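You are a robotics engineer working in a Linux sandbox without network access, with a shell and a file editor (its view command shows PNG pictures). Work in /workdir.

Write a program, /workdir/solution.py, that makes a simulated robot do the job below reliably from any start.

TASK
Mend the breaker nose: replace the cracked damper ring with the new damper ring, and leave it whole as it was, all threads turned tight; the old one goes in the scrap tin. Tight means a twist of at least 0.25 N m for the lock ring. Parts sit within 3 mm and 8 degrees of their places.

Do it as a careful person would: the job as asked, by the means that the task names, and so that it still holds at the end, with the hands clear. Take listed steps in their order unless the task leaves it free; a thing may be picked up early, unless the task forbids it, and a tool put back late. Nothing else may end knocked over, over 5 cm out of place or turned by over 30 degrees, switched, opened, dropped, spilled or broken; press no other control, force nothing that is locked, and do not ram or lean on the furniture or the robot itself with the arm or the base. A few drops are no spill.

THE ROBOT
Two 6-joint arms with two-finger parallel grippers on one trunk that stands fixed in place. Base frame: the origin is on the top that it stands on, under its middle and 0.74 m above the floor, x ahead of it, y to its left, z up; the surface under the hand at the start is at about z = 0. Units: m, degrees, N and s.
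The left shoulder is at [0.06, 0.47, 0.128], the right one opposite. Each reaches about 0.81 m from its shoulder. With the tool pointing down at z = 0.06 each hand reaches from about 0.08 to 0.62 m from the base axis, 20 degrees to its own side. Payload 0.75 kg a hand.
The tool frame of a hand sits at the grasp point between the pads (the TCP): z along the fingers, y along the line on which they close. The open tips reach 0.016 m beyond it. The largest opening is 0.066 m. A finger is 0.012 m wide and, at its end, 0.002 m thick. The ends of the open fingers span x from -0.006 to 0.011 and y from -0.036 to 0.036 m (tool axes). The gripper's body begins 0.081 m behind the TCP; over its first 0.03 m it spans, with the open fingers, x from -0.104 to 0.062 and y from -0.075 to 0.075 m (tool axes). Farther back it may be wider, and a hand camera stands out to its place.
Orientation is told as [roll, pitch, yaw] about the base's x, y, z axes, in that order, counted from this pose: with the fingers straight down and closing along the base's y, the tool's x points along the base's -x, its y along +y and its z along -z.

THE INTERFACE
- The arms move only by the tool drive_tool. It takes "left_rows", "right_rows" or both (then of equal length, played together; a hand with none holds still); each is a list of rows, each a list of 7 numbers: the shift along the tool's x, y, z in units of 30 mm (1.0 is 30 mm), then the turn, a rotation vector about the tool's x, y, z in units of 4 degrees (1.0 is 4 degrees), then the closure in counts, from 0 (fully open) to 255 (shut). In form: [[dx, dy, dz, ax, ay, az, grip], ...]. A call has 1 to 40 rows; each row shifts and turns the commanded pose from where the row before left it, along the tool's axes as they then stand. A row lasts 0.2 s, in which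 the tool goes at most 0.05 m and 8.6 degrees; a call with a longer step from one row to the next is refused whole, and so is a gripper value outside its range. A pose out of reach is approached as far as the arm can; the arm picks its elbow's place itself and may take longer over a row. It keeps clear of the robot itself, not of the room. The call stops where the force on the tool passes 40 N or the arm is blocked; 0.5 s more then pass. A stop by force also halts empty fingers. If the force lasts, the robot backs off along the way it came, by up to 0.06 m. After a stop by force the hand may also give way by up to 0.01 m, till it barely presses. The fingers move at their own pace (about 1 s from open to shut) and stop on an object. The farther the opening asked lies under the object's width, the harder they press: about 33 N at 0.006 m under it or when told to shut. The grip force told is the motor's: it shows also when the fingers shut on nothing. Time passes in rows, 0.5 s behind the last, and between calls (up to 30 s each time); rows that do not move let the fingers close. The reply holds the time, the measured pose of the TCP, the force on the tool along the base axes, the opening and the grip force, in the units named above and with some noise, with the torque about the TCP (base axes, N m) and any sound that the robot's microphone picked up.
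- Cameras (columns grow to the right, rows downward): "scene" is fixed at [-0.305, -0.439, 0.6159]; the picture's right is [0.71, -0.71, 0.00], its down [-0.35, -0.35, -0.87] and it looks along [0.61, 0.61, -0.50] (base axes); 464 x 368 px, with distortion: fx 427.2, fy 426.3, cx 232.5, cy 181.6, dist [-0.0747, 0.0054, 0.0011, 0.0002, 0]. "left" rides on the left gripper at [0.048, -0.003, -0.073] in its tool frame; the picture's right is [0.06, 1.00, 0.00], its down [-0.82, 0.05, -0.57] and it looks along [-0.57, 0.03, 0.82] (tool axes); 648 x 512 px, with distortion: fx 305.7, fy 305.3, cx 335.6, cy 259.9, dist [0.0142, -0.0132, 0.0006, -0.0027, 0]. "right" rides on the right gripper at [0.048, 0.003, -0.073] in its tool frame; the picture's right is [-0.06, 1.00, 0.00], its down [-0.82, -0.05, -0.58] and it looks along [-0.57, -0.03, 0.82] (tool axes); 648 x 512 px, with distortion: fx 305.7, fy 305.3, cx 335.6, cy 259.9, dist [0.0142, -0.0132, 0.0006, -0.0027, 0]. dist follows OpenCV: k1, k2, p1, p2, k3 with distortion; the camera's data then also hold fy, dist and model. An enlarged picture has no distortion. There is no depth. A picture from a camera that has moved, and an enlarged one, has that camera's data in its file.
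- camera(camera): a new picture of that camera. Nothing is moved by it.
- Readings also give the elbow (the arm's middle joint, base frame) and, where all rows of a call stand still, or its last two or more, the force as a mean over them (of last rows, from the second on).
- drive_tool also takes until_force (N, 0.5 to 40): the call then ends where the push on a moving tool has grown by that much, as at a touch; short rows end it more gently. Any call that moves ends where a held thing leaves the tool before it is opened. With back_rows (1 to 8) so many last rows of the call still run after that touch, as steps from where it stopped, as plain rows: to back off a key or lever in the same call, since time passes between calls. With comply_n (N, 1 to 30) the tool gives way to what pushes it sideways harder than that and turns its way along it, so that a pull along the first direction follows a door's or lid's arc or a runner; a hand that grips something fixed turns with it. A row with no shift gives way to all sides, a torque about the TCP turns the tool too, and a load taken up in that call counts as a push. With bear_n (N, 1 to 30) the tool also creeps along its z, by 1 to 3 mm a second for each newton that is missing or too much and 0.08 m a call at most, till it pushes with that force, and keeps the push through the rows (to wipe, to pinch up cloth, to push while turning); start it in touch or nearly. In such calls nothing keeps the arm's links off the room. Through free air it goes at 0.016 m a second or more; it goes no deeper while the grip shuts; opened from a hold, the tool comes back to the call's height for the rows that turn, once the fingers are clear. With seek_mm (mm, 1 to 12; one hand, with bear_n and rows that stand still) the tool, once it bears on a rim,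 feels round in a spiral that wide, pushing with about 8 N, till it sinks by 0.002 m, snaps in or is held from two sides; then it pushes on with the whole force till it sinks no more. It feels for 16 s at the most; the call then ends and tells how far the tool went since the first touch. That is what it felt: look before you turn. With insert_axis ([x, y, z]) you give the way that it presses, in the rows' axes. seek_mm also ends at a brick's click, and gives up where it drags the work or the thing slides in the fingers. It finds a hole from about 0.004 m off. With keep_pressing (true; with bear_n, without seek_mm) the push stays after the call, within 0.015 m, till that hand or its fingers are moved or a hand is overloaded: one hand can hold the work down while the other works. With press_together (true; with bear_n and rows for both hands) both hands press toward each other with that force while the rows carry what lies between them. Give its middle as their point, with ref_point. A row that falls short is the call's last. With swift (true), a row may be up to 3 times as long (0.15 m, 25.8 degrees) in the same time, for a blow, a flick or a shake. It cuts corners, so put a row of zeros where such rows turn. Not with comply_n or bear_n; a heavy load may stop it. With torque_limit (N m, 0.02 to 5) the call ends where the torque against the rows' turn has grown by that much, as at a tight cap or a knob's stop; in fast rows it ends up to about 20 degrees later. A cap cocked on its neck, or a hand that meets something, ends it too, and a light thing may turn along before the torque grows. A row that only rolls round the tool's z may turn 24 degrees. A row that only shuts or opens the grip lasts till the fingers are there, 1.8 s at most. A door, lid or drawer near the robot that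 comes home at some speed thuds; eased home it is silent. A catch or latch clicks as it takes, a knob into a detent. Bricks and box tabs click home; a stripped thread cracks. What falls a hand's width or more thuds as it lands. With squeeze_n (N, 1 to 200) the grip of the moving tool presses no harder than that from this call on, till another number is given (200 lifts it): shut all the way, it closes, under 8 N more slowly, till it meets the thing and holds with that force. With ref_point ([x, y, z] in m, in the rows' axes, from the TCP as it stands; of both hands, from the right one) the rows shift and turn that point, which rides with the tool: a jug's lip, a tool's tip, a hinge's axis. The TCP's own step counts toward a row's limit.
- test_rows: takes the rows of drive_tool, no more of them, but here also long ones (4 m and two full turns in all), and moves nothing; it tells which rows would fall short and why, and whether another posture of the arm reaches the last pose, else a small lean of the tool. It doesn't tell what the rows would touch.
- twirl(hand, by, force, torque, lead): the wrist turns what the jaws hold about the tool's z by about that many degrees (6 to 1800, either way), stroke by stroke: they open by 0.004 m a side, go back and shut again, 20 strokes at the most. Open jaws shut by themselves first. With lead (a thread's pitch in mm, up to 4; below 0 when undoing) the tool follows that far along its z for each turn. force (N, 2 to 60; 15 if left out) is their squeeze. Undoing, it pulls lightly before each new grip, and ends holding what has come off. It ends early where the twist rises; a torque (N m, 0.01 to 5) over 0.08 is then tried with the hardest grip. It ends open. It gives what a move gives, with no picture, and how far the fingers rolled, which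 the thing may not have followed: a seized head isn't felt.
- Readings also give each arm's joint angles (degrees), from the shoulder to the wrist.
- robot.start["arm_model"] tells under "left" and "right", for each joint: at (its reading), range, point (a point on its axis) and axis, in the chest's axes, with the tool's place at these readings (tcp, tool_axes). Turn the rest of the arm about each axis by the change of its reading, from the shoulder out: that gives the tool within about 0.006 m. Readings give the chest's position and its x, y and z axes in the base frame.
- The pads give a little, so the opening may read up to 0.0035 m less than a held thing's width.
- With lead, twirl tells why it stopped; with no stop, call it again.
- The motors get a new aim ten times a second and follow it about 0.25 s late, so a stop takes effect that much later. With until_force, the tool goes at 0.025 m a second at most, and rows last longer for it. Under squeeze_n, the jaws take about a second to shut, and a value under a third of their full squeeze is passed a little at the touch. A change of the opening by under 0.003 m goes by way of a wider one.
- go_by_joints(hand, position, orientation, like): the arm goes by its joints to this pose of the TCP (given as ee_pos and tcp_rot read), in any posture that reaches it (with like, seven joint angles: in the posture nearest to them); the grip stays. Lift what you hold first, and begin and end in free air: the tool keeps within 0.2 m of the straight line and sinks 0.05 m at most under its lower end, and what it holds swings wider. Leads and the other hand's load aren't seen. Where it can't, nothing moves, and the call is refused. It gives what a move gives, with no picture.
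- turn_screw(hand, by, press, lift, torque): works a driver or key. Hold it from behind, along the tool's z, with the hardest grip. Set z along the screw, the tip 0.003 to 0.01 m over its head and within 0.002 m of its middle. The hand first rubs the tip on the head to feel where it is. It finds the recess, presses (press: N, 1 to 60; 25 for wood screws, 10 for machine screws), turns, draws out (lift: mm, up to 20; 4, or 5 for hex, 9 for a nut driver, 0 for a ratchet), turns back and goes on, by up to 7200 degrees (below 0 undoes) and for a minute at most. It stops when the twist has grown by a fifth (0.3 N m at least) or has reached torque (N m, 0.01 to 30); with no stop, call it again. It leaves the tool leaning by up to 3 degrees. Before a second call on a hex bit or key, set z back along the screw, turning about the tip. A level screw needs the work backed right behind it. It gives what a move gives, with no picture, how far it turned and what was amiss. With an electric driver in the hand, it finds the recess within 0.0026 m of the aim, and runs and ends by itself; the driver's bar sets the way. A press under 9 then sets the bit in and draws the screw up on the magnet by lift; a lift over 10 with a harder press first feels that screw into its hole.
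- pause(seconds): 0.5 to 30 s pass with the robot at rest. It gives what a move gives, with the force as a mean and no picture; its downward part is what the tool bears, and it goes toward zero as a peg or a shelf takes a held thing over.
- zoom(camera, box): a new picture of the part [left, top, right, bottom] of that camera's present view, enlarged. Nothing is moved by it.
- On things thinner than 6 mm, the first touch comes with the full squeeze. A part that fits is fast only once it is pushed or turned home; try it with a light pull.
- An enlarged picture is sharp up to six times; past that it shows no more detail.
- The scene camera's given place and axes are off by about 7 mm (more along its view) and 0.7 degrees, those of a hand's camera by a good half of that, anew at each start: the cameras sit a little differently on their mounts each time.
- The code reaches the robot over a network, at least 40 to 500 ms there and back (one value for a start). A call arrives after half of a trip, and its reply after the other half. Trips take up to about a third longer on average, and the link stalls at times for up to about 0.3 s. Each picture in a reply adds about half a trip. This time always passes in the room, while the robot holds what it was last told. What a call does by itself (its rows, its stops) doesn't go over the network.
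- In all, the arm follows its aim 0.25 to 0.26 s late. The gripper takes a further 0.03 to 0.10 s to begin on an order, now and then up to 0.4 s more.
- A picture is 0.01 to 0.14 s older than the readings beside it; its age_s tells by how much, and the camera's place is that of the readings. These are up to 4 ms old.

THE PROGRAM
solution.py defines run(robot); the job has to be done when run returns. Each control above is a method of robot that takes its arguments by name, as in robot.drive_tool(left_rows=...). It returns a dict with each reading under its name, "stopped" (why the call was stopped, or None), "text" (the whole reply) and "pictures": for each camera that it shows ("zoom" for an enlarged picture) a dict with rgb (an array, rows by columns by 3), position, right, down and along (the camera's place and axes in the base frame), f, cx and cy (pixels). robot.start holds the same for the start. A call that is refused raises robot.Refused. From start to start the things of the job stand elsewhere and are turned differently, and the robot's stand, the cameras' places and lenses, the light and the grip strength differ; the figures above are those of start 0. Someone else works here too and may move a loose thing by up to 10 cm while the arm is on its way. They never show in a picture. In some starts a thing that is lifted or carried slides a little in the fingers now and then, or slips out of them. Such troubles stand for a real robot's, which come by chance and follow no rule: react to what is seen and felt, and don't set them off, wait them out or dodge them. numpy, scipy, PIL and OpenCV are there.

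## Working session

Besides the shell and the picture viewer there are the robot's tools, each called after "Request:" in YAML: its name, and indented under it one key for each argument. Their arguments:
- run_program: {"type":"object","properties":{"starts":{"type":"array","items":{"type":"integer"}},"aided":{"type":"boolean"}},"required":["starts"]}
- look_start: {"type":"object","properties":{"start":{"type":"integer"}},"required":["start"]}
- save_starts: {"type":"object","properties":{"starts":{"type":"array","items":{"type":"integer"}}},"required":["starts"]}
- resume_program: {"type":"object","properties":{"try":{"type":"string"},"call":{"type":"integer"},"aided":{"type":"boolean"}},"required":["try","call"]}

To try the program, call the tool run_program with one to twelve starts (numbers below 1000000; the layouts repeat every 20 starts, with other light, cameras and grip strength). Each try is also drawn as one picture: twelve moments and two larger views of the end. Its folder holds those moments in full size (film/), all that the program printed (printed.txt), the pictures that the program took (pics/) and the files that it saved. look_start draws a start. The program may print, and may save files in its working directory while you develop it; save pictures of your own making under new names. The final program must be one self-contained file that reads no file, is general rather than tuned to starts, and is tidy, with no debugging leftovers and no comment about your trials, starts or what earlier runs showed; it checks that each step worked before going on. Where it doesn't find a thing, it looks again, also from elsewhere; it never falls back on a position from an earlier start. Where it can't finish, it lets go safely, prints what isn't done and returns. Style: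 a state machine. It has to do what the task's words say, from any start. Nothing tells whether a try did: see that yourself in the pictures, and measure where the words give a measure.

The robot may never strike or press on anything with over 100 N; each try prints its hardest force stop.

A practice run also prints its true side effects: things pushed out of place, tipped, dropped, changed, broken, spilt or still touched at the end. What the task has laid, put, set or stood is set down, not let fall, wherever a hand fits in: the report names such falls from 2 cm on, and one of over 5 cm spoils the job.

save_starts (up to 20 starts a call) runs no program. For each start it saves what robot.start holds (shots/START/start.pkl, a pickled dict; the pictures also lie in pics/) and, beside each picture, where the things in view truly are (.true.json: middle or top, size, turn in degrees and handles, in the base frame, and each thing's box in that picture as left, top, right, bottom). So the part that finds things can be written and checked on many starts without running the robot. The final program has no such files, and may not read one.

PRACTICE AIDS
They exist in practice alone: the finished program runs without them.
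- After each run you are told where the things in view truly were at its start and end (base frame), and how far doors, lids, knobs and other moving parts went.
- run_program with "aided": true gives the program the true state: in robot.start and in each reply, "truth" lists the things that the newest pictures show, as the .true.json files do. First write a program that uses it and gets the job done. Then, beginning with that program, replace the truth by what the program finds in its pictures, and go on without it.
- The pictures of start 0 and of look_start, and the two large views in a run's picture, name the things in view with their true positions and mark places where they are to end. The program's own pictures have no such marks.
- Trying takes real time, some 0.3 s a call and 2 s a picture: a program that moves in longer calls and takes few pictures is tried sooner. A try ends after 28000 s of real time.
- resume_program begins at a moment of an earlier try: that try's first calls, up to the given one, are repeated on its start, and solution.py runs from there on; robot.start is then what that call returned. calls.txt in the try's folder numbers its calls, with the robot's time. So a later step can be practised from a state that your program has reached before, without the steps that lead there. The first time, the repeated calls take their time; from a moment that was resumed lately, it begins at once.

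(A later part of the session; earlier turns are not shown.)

View /workdir/v/m416.png

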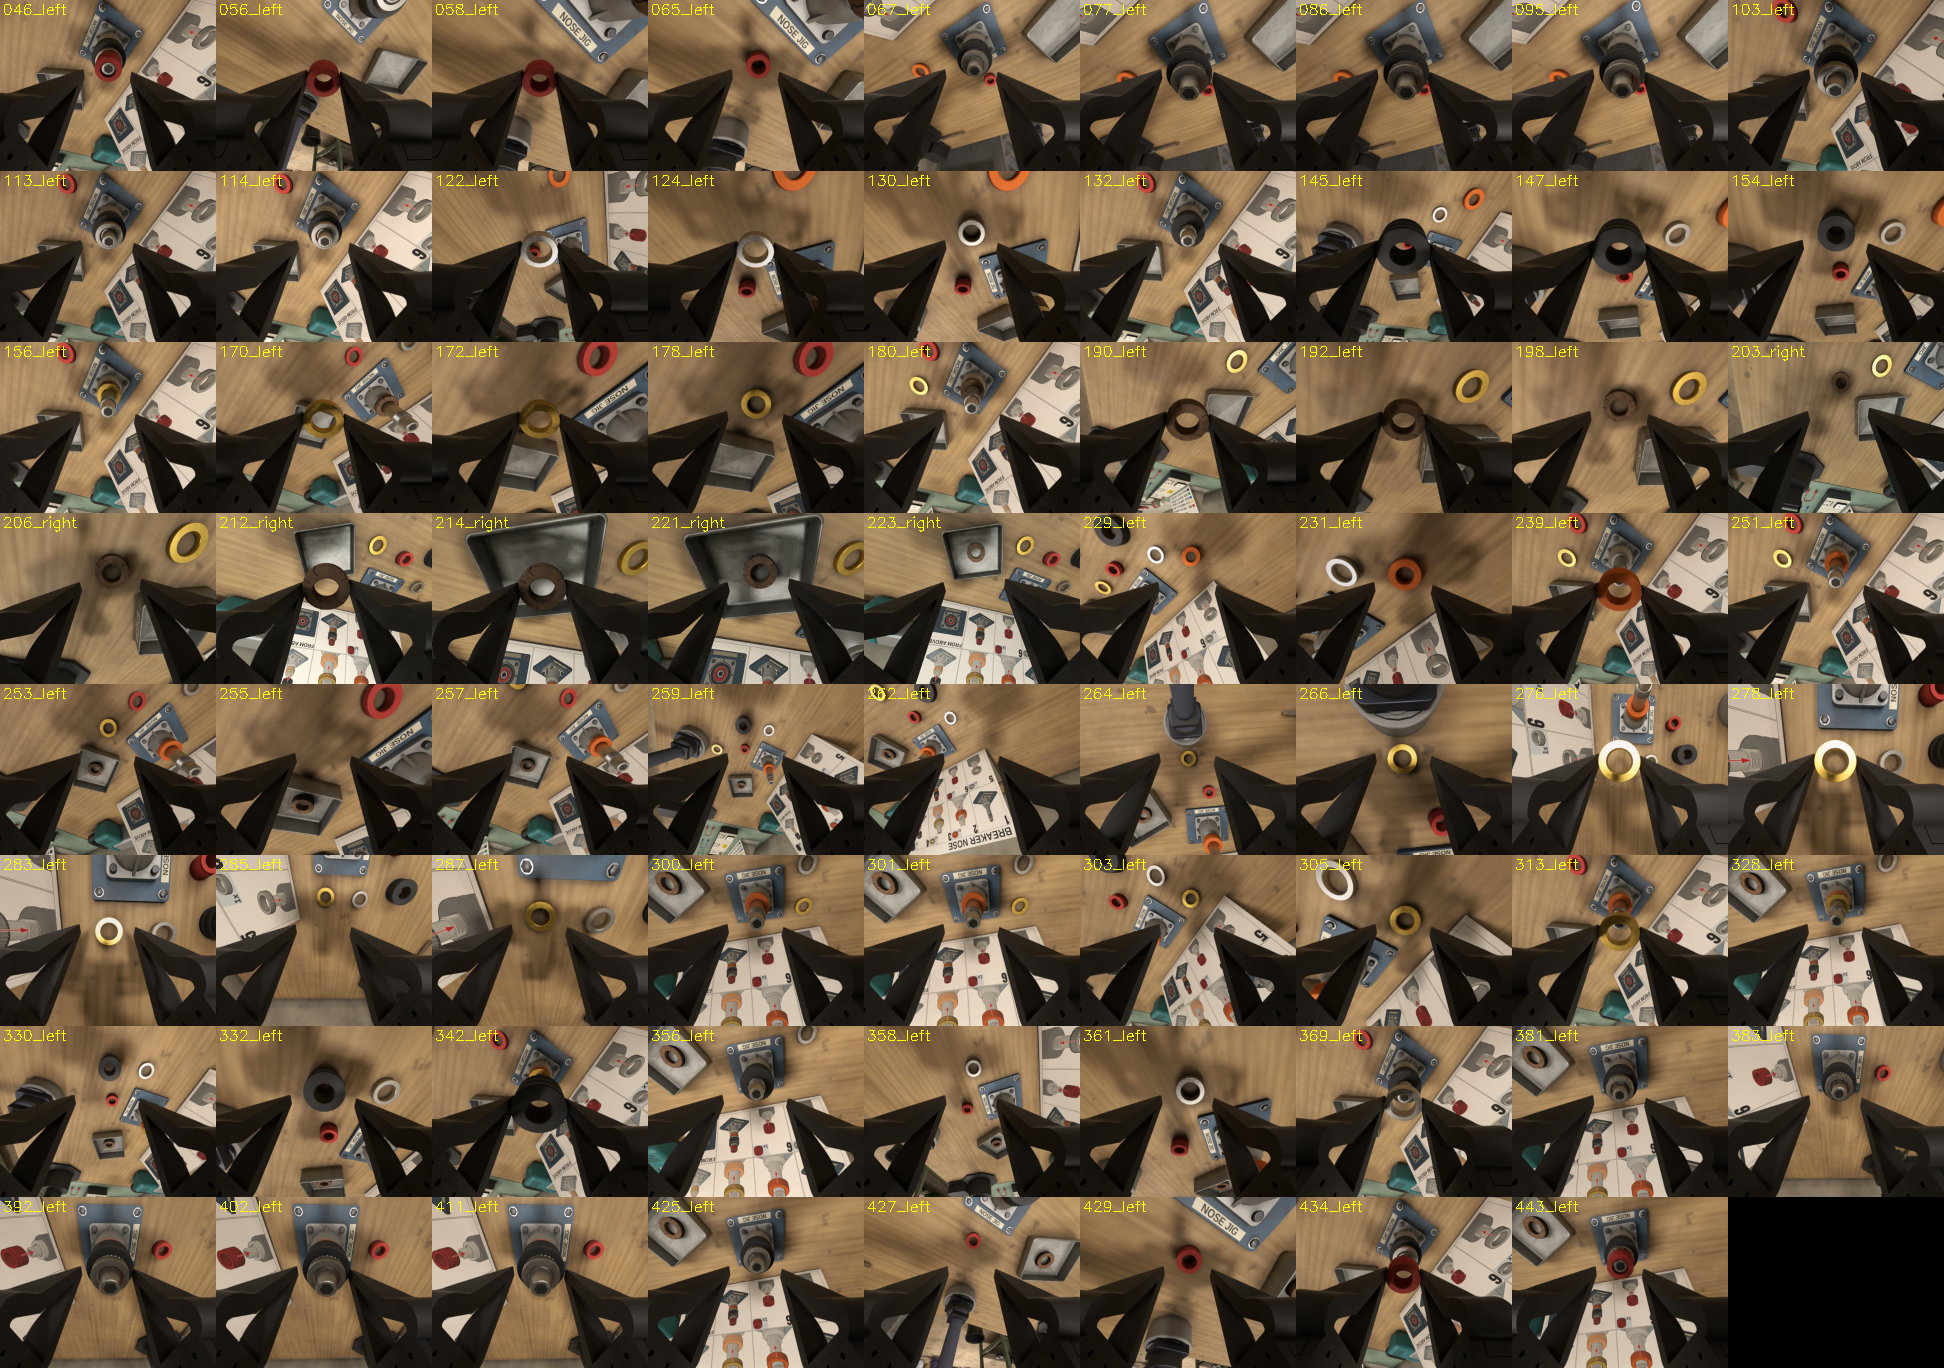

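View /workdir/v/ends040.png

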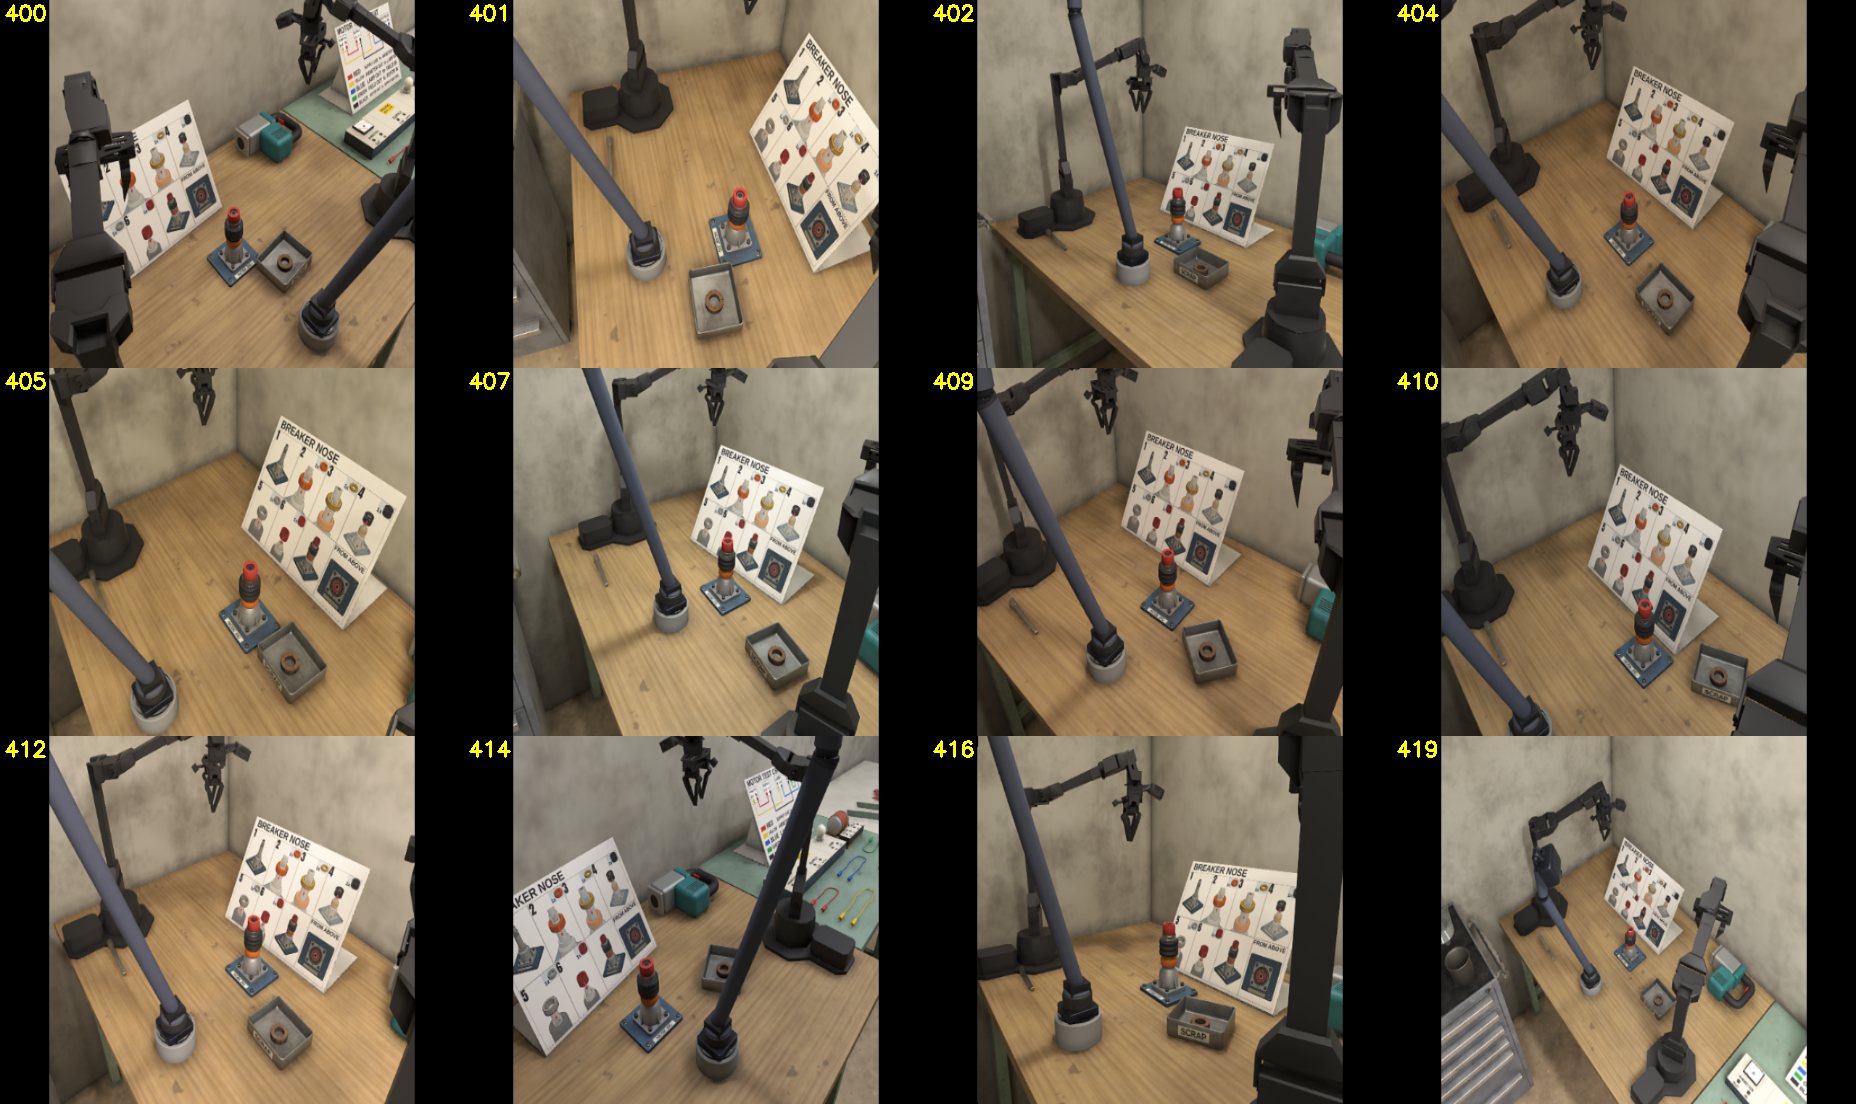

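Request:
run_program:
  starts: [403,406,408,411,413,415,417,418]
  aided: false

```text
start 403: the program ran to its end; ended at 690 s after 318 calls; force stops 0; side effects: none; picture: runs/041_start403/film.png
truly, at the start (base frame, m): new damper ring middle [0.32, 0.098, 0.007], turned 147.0 degrees; grip sleeve middle [0.235, -0.01, 0.105], turned -90.0 degrees; lock ring middle [0.235, -0.01, 0.127], turned -90.0 degrees; dust cap middle [0.235, -0.01, 0.145], turned -90.0 degrees; cracked damper ring middle [0.235, -0.01, 0.073], turned -90.0 degrees; scrap tin top [0.227, -0.168, 0.004], turned -110.0 degrees; scrap tin middle [0.227, -0.168, 0.018], turned -110.0 degrees; breaker leaflet middle [0.493, 0.121, 0.133], turned -92.0 degrees
truly, at the end (base frame, m): new damper ring middle [0.235, -0.01, 0.073], turned 16.0 degrees; thrust collar middle [0.235, -0.01, 0.084], turned -91.0 degrees; grip sleeve middle [0.235, -0.01, 0.105], turned -97.0 degrees; lock ring middle [0.235, -0.01, 0.127], turned 22.0 degrees; dust cap middle [0.235, -0.01, 0.145], turned -89.0 degrees; cracked damper ring middle [0.226, -0.167, 0.011], turned -177.0 degrees; scrap tin top [0.227, -0.168, 0.004], turned -110.0 degrees; demolition breaker middle [0.489, -0.424, 0.04], turned -90.0 degrees; breaker leaflet middle [0.493, 0.121, 0.133], turned -92.0 degrees; scrap tin middle [0.227, -0.168, 0.018], turned -110.0 degrees
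The lock ring is tight: the wrist reads 0.50 N m.

start 406: the program ran to its end; ended at 608 s after 296 calls; force stops 0; side effects: none; picture: runs/041_start406/film.png
truly, at the start (base frame, m): new damper ring middle [0.211, 0.12, 0.007], turned -54.0 degrees; grip sleeve middle [0.285, -0.01, 0.105], turned -90.0 degrees; lock ring middle [0.285, -0.01, 0.127], turned -90.0 degrees; dust cap middle [0.285, -0.01, 0.145], turned -90.0 degrees; cracked damper ring middle [0.285, -0.01, 0.073], turned -90.0 degrees; scrap tin top [0.198, -0.217, 0.004], turned -79.0 degrees; breaker leaflet middle [0.498, -0.059, 0.133], turned -100.0 degrees; scrap tin middle [0.198, -0.217, 0.018], turned -79.0 degrees; demolition breaker middle [0.539, -0.424, 0.04], turned -90.0 degrees
truly, at the end (base frame, m): new damper ring middle [0.285, -0.01, 0.073], turned -42.0 degrees; thrust collar middle [0.285, -0.01, 0.084], turned -91.0 degrees; grip sleeve middle [0.285, -0.01, 0.105], turned -91.0 degrees; lock ring middle [0.285, -0.01, 0.127], turned 18.0 degrees; dust cap middle [0.285, -0.01, 0.145], turned -90.0 degrees; cracked damper ring middle [0.204, -0.217, 0.011], turned -142.0 degrees; scrap tin top [0.198, -0.217, 0.004], turned -79.0 degrees; demolition breaker middle [0.539, -0.424, 0.04], turned -90.0 degrees; scrap tin middle [0.198, -0.217, 0.018], turned -79.0 degrees; breaker leaflet middle [0.498, -0.059, 0.133], turned -100.0 degrees
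The lock ring is tight: the wrist reads 0.45 N m.

start 408: the program ran to its end; ended at 597 s after 304 calls; force stops 0; side effects: none; picture: runs/041_start408/film.png
truly, at the start (base frame, m): new damper ring middle [0.306, 0.186, 0.007], turned -127.0 degrees; grip sleeve middle [0.235, -0.01, 0.105], turned -90.0 degrees; lock ring middle [0.235, -0.01, 0.127], turned -90.0 degrees; dust cap middle [0.235, -0.01, 0.145], turned -90.0 degrees; cracked damper ring middle [0.235, -0.01, 0.073], turned -90.0 degrees; scrap tin top [0.186, -0.251, 0.004], turned -130.0 degrees; breaker leaflet middle [0.502, 0.02, 0.133], turned -88.0 degrees; scrap tin middle [0.186, -0.251, 0.018], turned -130.0 degrees
truly, at the end (base frame, m): new damper ring middle [0.235, -0.01, 0.073], turned -149.0 degrees; thrust collar middle [0.235, -0.01, 0.084], turned -90.0 degrees; grip sleeve middle [0.235, -0.01, 0.105], turned -90.0 degrees; lock ring middle [0.235, -0.01, 0.127], turned 4.0 degrees; dust cap middle [0.235, -0.01, 0.145], turned -90.0 degrees; cracked damper ring middle [0.188, -0.252, 0.011], turned -19.0 degrees; scrap tin top [0.187, -0.25, 0.004], turned -130.0 degrees; demolition breaker middle [0.489, -0.424, 0.04], turned -90.0 degrees; scrap tin middle [0.187, -0.25, 0.018], turned -130.0 degrees; breaker leaflet middle [0.502, 0.02, 0.133], turned -88.0 degrees
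The lock ring is tight: the wrist reads 0.44 N m.

start 411: the program ran to its end; ended at 564 s after 292 calls; force stops 0; side effects: none; picture: runs/041_start411/film.png
truly, at the start (base frame, m): new damper ring middle [0.071, 0.117, 0.007], turned 94.0 degrees; thrust collar middle [0.235, -0.01, 0.084], turned -90.0 degrees; grip sleeve middle [0.235, -0.01, 0.105], turned -90.0 degrees; lock ring middle [0.235, -0.01, 0.127], turned -90.0 degrees; dust cap middle [0.235, -0.01, 0.145], turned -90.0 degrees; cracked damper ring middle [0.235, -0.01, 0.073], turned -90.0 degrees; scrap tin top [0.248, -0.245, 0.004], turned -117.0 degrees; scrap tin middle [0.248, -0.245, 0.018], turned -117.0 degrees; breaker leaflet middle [0.507, 0.106, 0.133], turned -88.0 degrees; demolition breaker middle [0.489, -0.424, 0.04], turned -90.0 degrees
truly, at the end (base frame, m): new damper ring middle [0.235, -0.01, 0.073], turned 102.0 degrees; thrust collar middle [0.235, -0.01, 0.084], turned -89.0 degrees; grip sleeve middle [0.235, -0.01, 0.105], turned -90.0 degrees; lock ring middle [0.235, -0.01, 0.127], turned 4.0 degrees; dust cap middle [0.235, -0.01, 0.145], turned -90.0 degrees; cracked damper ring middle [0.247, -0.244, 0.011], turned 174.0 degrees; scrap tin top [0.248, -0.245, 0.004], turned -117.0 degrees; demolition breaker middle [0.489, -0.424, 0.04], turned -90.0 degrees; scrap tin middle [0.248, -0.245, 0.018], turned -117.0 degrees; breaker leaflet middle [0.507, 0.106, 0.133], turned -88.0 degrees
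The lock ring is tight: the wrist reads 0.48 N m.

start 413: the program ran to its end; ended at 625 s after 305 calls; force stops 0; side effects: none; picture: runs/041_start413/film.png
truly, at the start (base frame, m): new damper ring middle [0.344, 0.128, 0.007], turned -21.0 degrees; thrust collar middle [0.285, -0.01, 0.084], turned -90.0 degrees; grip sleeve middle [0.285, -0.01, 0.105], turned -90.0 degrees; lock ring middle [0.285, -0.01, 0.127], turned -90.0 degrees; dust cap middle [0.285, -0.01, 0.145], turned -90.0 degrees; cracked damper ring middle [0.285, -0.01, 0.073], turned -90.0 degrees; scrap tin top [0.319, -0.171, 0.004], turned -94.0 degrees; scrap tin middle [0.319, -0.171, 0.018], turned -94.0 degrees; breaker leaflet middle [0.541, -0.001, 0.133], turned -85.0 degrees
truly, at the end (base frame, m): new damper ring middle [0.285, -0.01, 0.073], turned -36.0 degrees; thrust collar middle [0.285, -0.01, 0.084], turned -91.0 degrees; grip sleeve middle [0.285, -0.01, 0.105], turned -91.0 degrees; lock ring middle [0.285, -0.01, 0.127], turned 16.0 degrees; dust cap middle [0.285, -0.01, 0.145], turned -91.0 degrees; cracked damper ring middle [0.319, -0.17, 0.011], turned -155.0 degrees; scrap tin top [0.319, -0.171, 0.004], turned -94.0 degrees; demolition breaker middle [0.539, -0.424, 0.04], turned -90.0 degrees; scrap tin middle [0.319, -0.171, 0.018], turned -94.0 degrees; breaker leaflet middle [0.541, -0.001, 0.133], turned -85.0 degrees
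The lock ring is tight: the wrist reads 0.45 N m.

start 415: the program ran to its end; ended at 608 s after 304 calls; force stops 0; side effects: none; picture: runs/041_start415/film.png
truly, at the start (base frame, m): new damper ring middle [0.147, 0.024, 0.007], turned 61.0 degrees; grip sleeve middle [0.235, -0.01, 0.105], turned -90.0 degrees; lock ring middle [0.235, -0.01, 0.127], turned -90.0 degrees; dust cap middle [0.235, -0.01, 0.145], turned -90.0 degrees; cracked damper ring middle [0.235, -0.01, 0.073], turned -90.0 degrees; scrap tin top [0.275, -0.226, 0.004], turned -90.0 degrees; scrap tin middle [0.275, -0.226, 0.018], turned -90.0 degrees; demolition breaker middle [0.489, -0.424, 0.04], turned -90.0 degrees; breaker leaflet middle [0.444, 0.132, 0.133], turned -78.0 degrees
truly, at the end (base frame, m): new damper ring middle [0.235, -0.01, 0.073], turned 110.0 degrees; thrust collar middle [0.235, -0.01, 0.084], turned -89.0 degrees; grip sleeve middle [0.235, -0.01, 0.105], turned -101.0 degrees; lock ring middle [0.235, -0.01, 0.127], turned 15.0 degrees; dust cap middle [0.235, -0.01, 0.145], turned -90.0 degrees; cracked damper ring middle [0.275, -0.224, 0.011], turned -160.0 degrees; scrap tin top [0.275, -0.226, 0.004], turned -90.0 degrees; demolition breaker middle [0.489, -0.424, 0.04], turned -90.0 degrees; breaker leaflet middle [0.444, 0.132, 0.133], turned -78.0 degrees; scrap tin middle [0.275, -0.226, 0.018], turned -90.0 degrees
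The lock ring is tight: the wrist reads 0.49 N m.

start 417: the program ran to its end; ended at 605 s after 317 calls; force stops 0; side effects: none; picture: runs/041_start417/film.png
truly, at the start (base frame, m): new damper ring middle [0.113, 0.086, 0.007], turned -110.0 degrees; grip sleeve middle [0.235, -0.01, 0.105], turned -90.0 degrees; lock ring middle [0.235, -0.01, 0.127], turned -90.0 degrees; dust cap middle [0.235, -0.01, 0.145], turned -90.0 degrees; cracked damper ring middle [0.235, -0.01, 0.073], turned -90.0 degrees; scrap tin top [0.182, -0.2, 0.004], turned -102.0 degrees; breaker leaflet middle [0.453, 0.078, 0.133], turned -81.0 degrees; scrap tin middle [0.182, -0.2, 0.018], turned -102.0 degrees; demolition breaker middle [0.489, -0.424, 0.04], turned -90.0 degrees
truly, at the end (base frame, m): new damper ring middle [0.235, -0.01, 0.073], turned -98.0 degrees; thrust collar middle [0.235, -0.01, 0.084], turned -121.0 degrees; grip sleeve middle [0.235, -0.01, 0.105], turned -76.0 degrees; lock ring middle [0.235, -0.01, 0.127], turned 5.0 degrees; dust cap middle [0.235, -0.01, 0.145], turned -87.0 degrees; cracked damper ring middle [0.183, -0.2, 0.011], turned -173.0 degrees; scrap tin top [0.182, -0.199, 0.004], turned -102.0 degrees; demolition breaker middle [0.489, -0.424, 0.04], turned -90.0 degrees; breaker leaflet middle [0.453, 0.078, 0.133], turned -81.0 degrees; scrap tin middle [0.182, -0.199, 0.018], turned -102.0 degrees
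The lock ring is tight: the wrist reads 0.48 N m.

start 418: the program ran to its end; ended at 684 s after 290 calls; force stops 0; side effects: none; picture: runs/041_start418/film.png
truly, at the start (base frame, m): new damper ring middle [0.114, -0.018, 0.007], turned 36.0 degrees; grip sleeve middle [0.235, -0.01, 0.105], turned -90.0 degrees; lock ring middle [0.235, -0.01, 0.127], turned -90.0 degrees; dust cap middle [0.235, -0.01, 0.145], turned -90.0 degrees; cracked damper ring middle [0.235, -0.01, 0.073], turned -90.0 degrees; scrap tin top [0.174, -0.243, 0.004], turned -123.0 degrees; scrap tin middle [0.174, -0.243, 0.018], turned -123.0 degrees; breaker leaflet middle [0.481, 0.038, 0.133], turned -85.0 degrees; demolition breaker middle [0.489, -0.424, 0.04], turned -90.0 degrees
truly, at the end (base frame, m): new damper ring middle [0.235, -0.01, 0.073], turned 142.0 degrees; thrust collar middle [0.235, -0.01, 0.084], turned -90.0 degrees; grip sleeve middle [0.235, -0.01, 0.105], turned -90.0 degrees; lock ring middle [0.235, -0.01, 0.127], turned 3.0 degrees; dust cap middle [0.235, -0.01, 0.145], turned -90.0 degrees; cracked damper ring middle [0.179, -0.243, 0.011], turned -15.0 degrees; scrap tin top [0.174, -0.243, 0.004], turned -123.0 degrees; demolition breaker middle [0.489, -0.424, 0.04], turned -90.0 degrees; scrap tin middle [0.174, -0.243, 0.018], turned -123.0 degrees; breaker leaflet middle [0.481, 0.038, 0.133], turned -85.0 degrees
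The lock ring is tight: the wrist reads 0.46 N m.
```

```bash
cd /workdir && python3 - <<'E'
import glob, cv2, numpy as np
ends=[]
for s in [403,406,408,411,413,415,417,418]:
    f=sorted(glob.glob(f'runs/041_start{s}/film/*.png'))[-1]
    im=cv2.resize(cv2.imread(f),(464,368))
    cv2.putText(im,str(s),(4,20),0,0.7,(0,255,255),2); ends.append(im)
cv2.imwrite('v/ends041.png',np.vstack([np.hstack(ends[i:i+4]) for i in range(0,8,4)]))
E
cmp solution.py runs/041_start418/solution.py && cmp solution.py runs/040_start400/solution.py && echo same; grep -n -E "^(import|from) " solution.py
```

```text
same
5:from collections import namedtuple
6:from enum import Enum
7:from functools import cache
8:from itertools import product
10:import cv2
11:import numpy as np
12:from scipy.spatial.transform import Rotation
```

View /workdir/v/ends041.png

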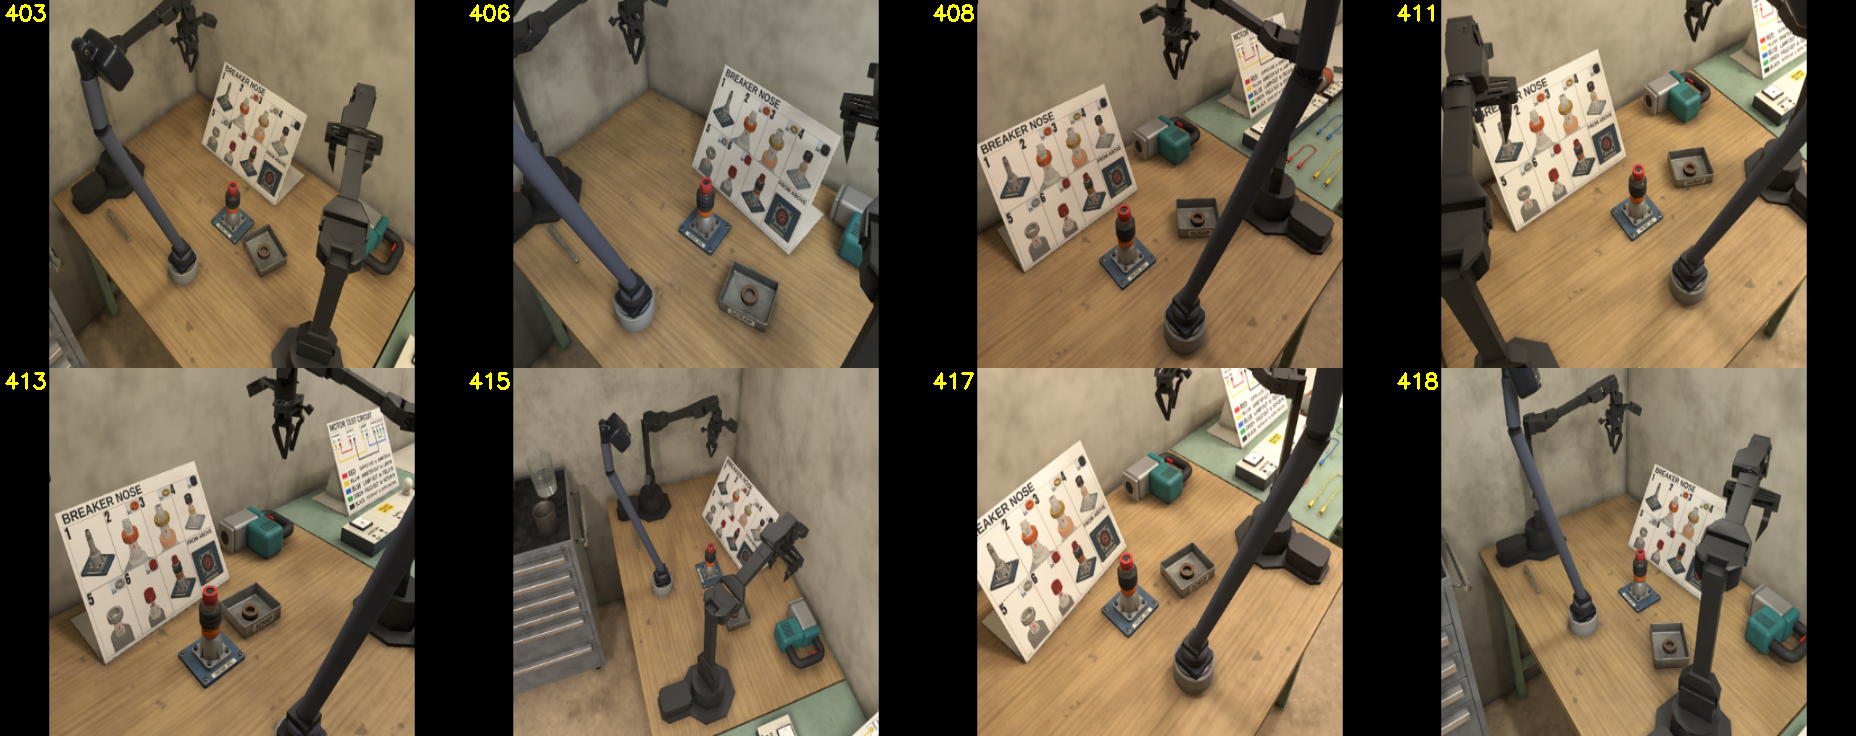

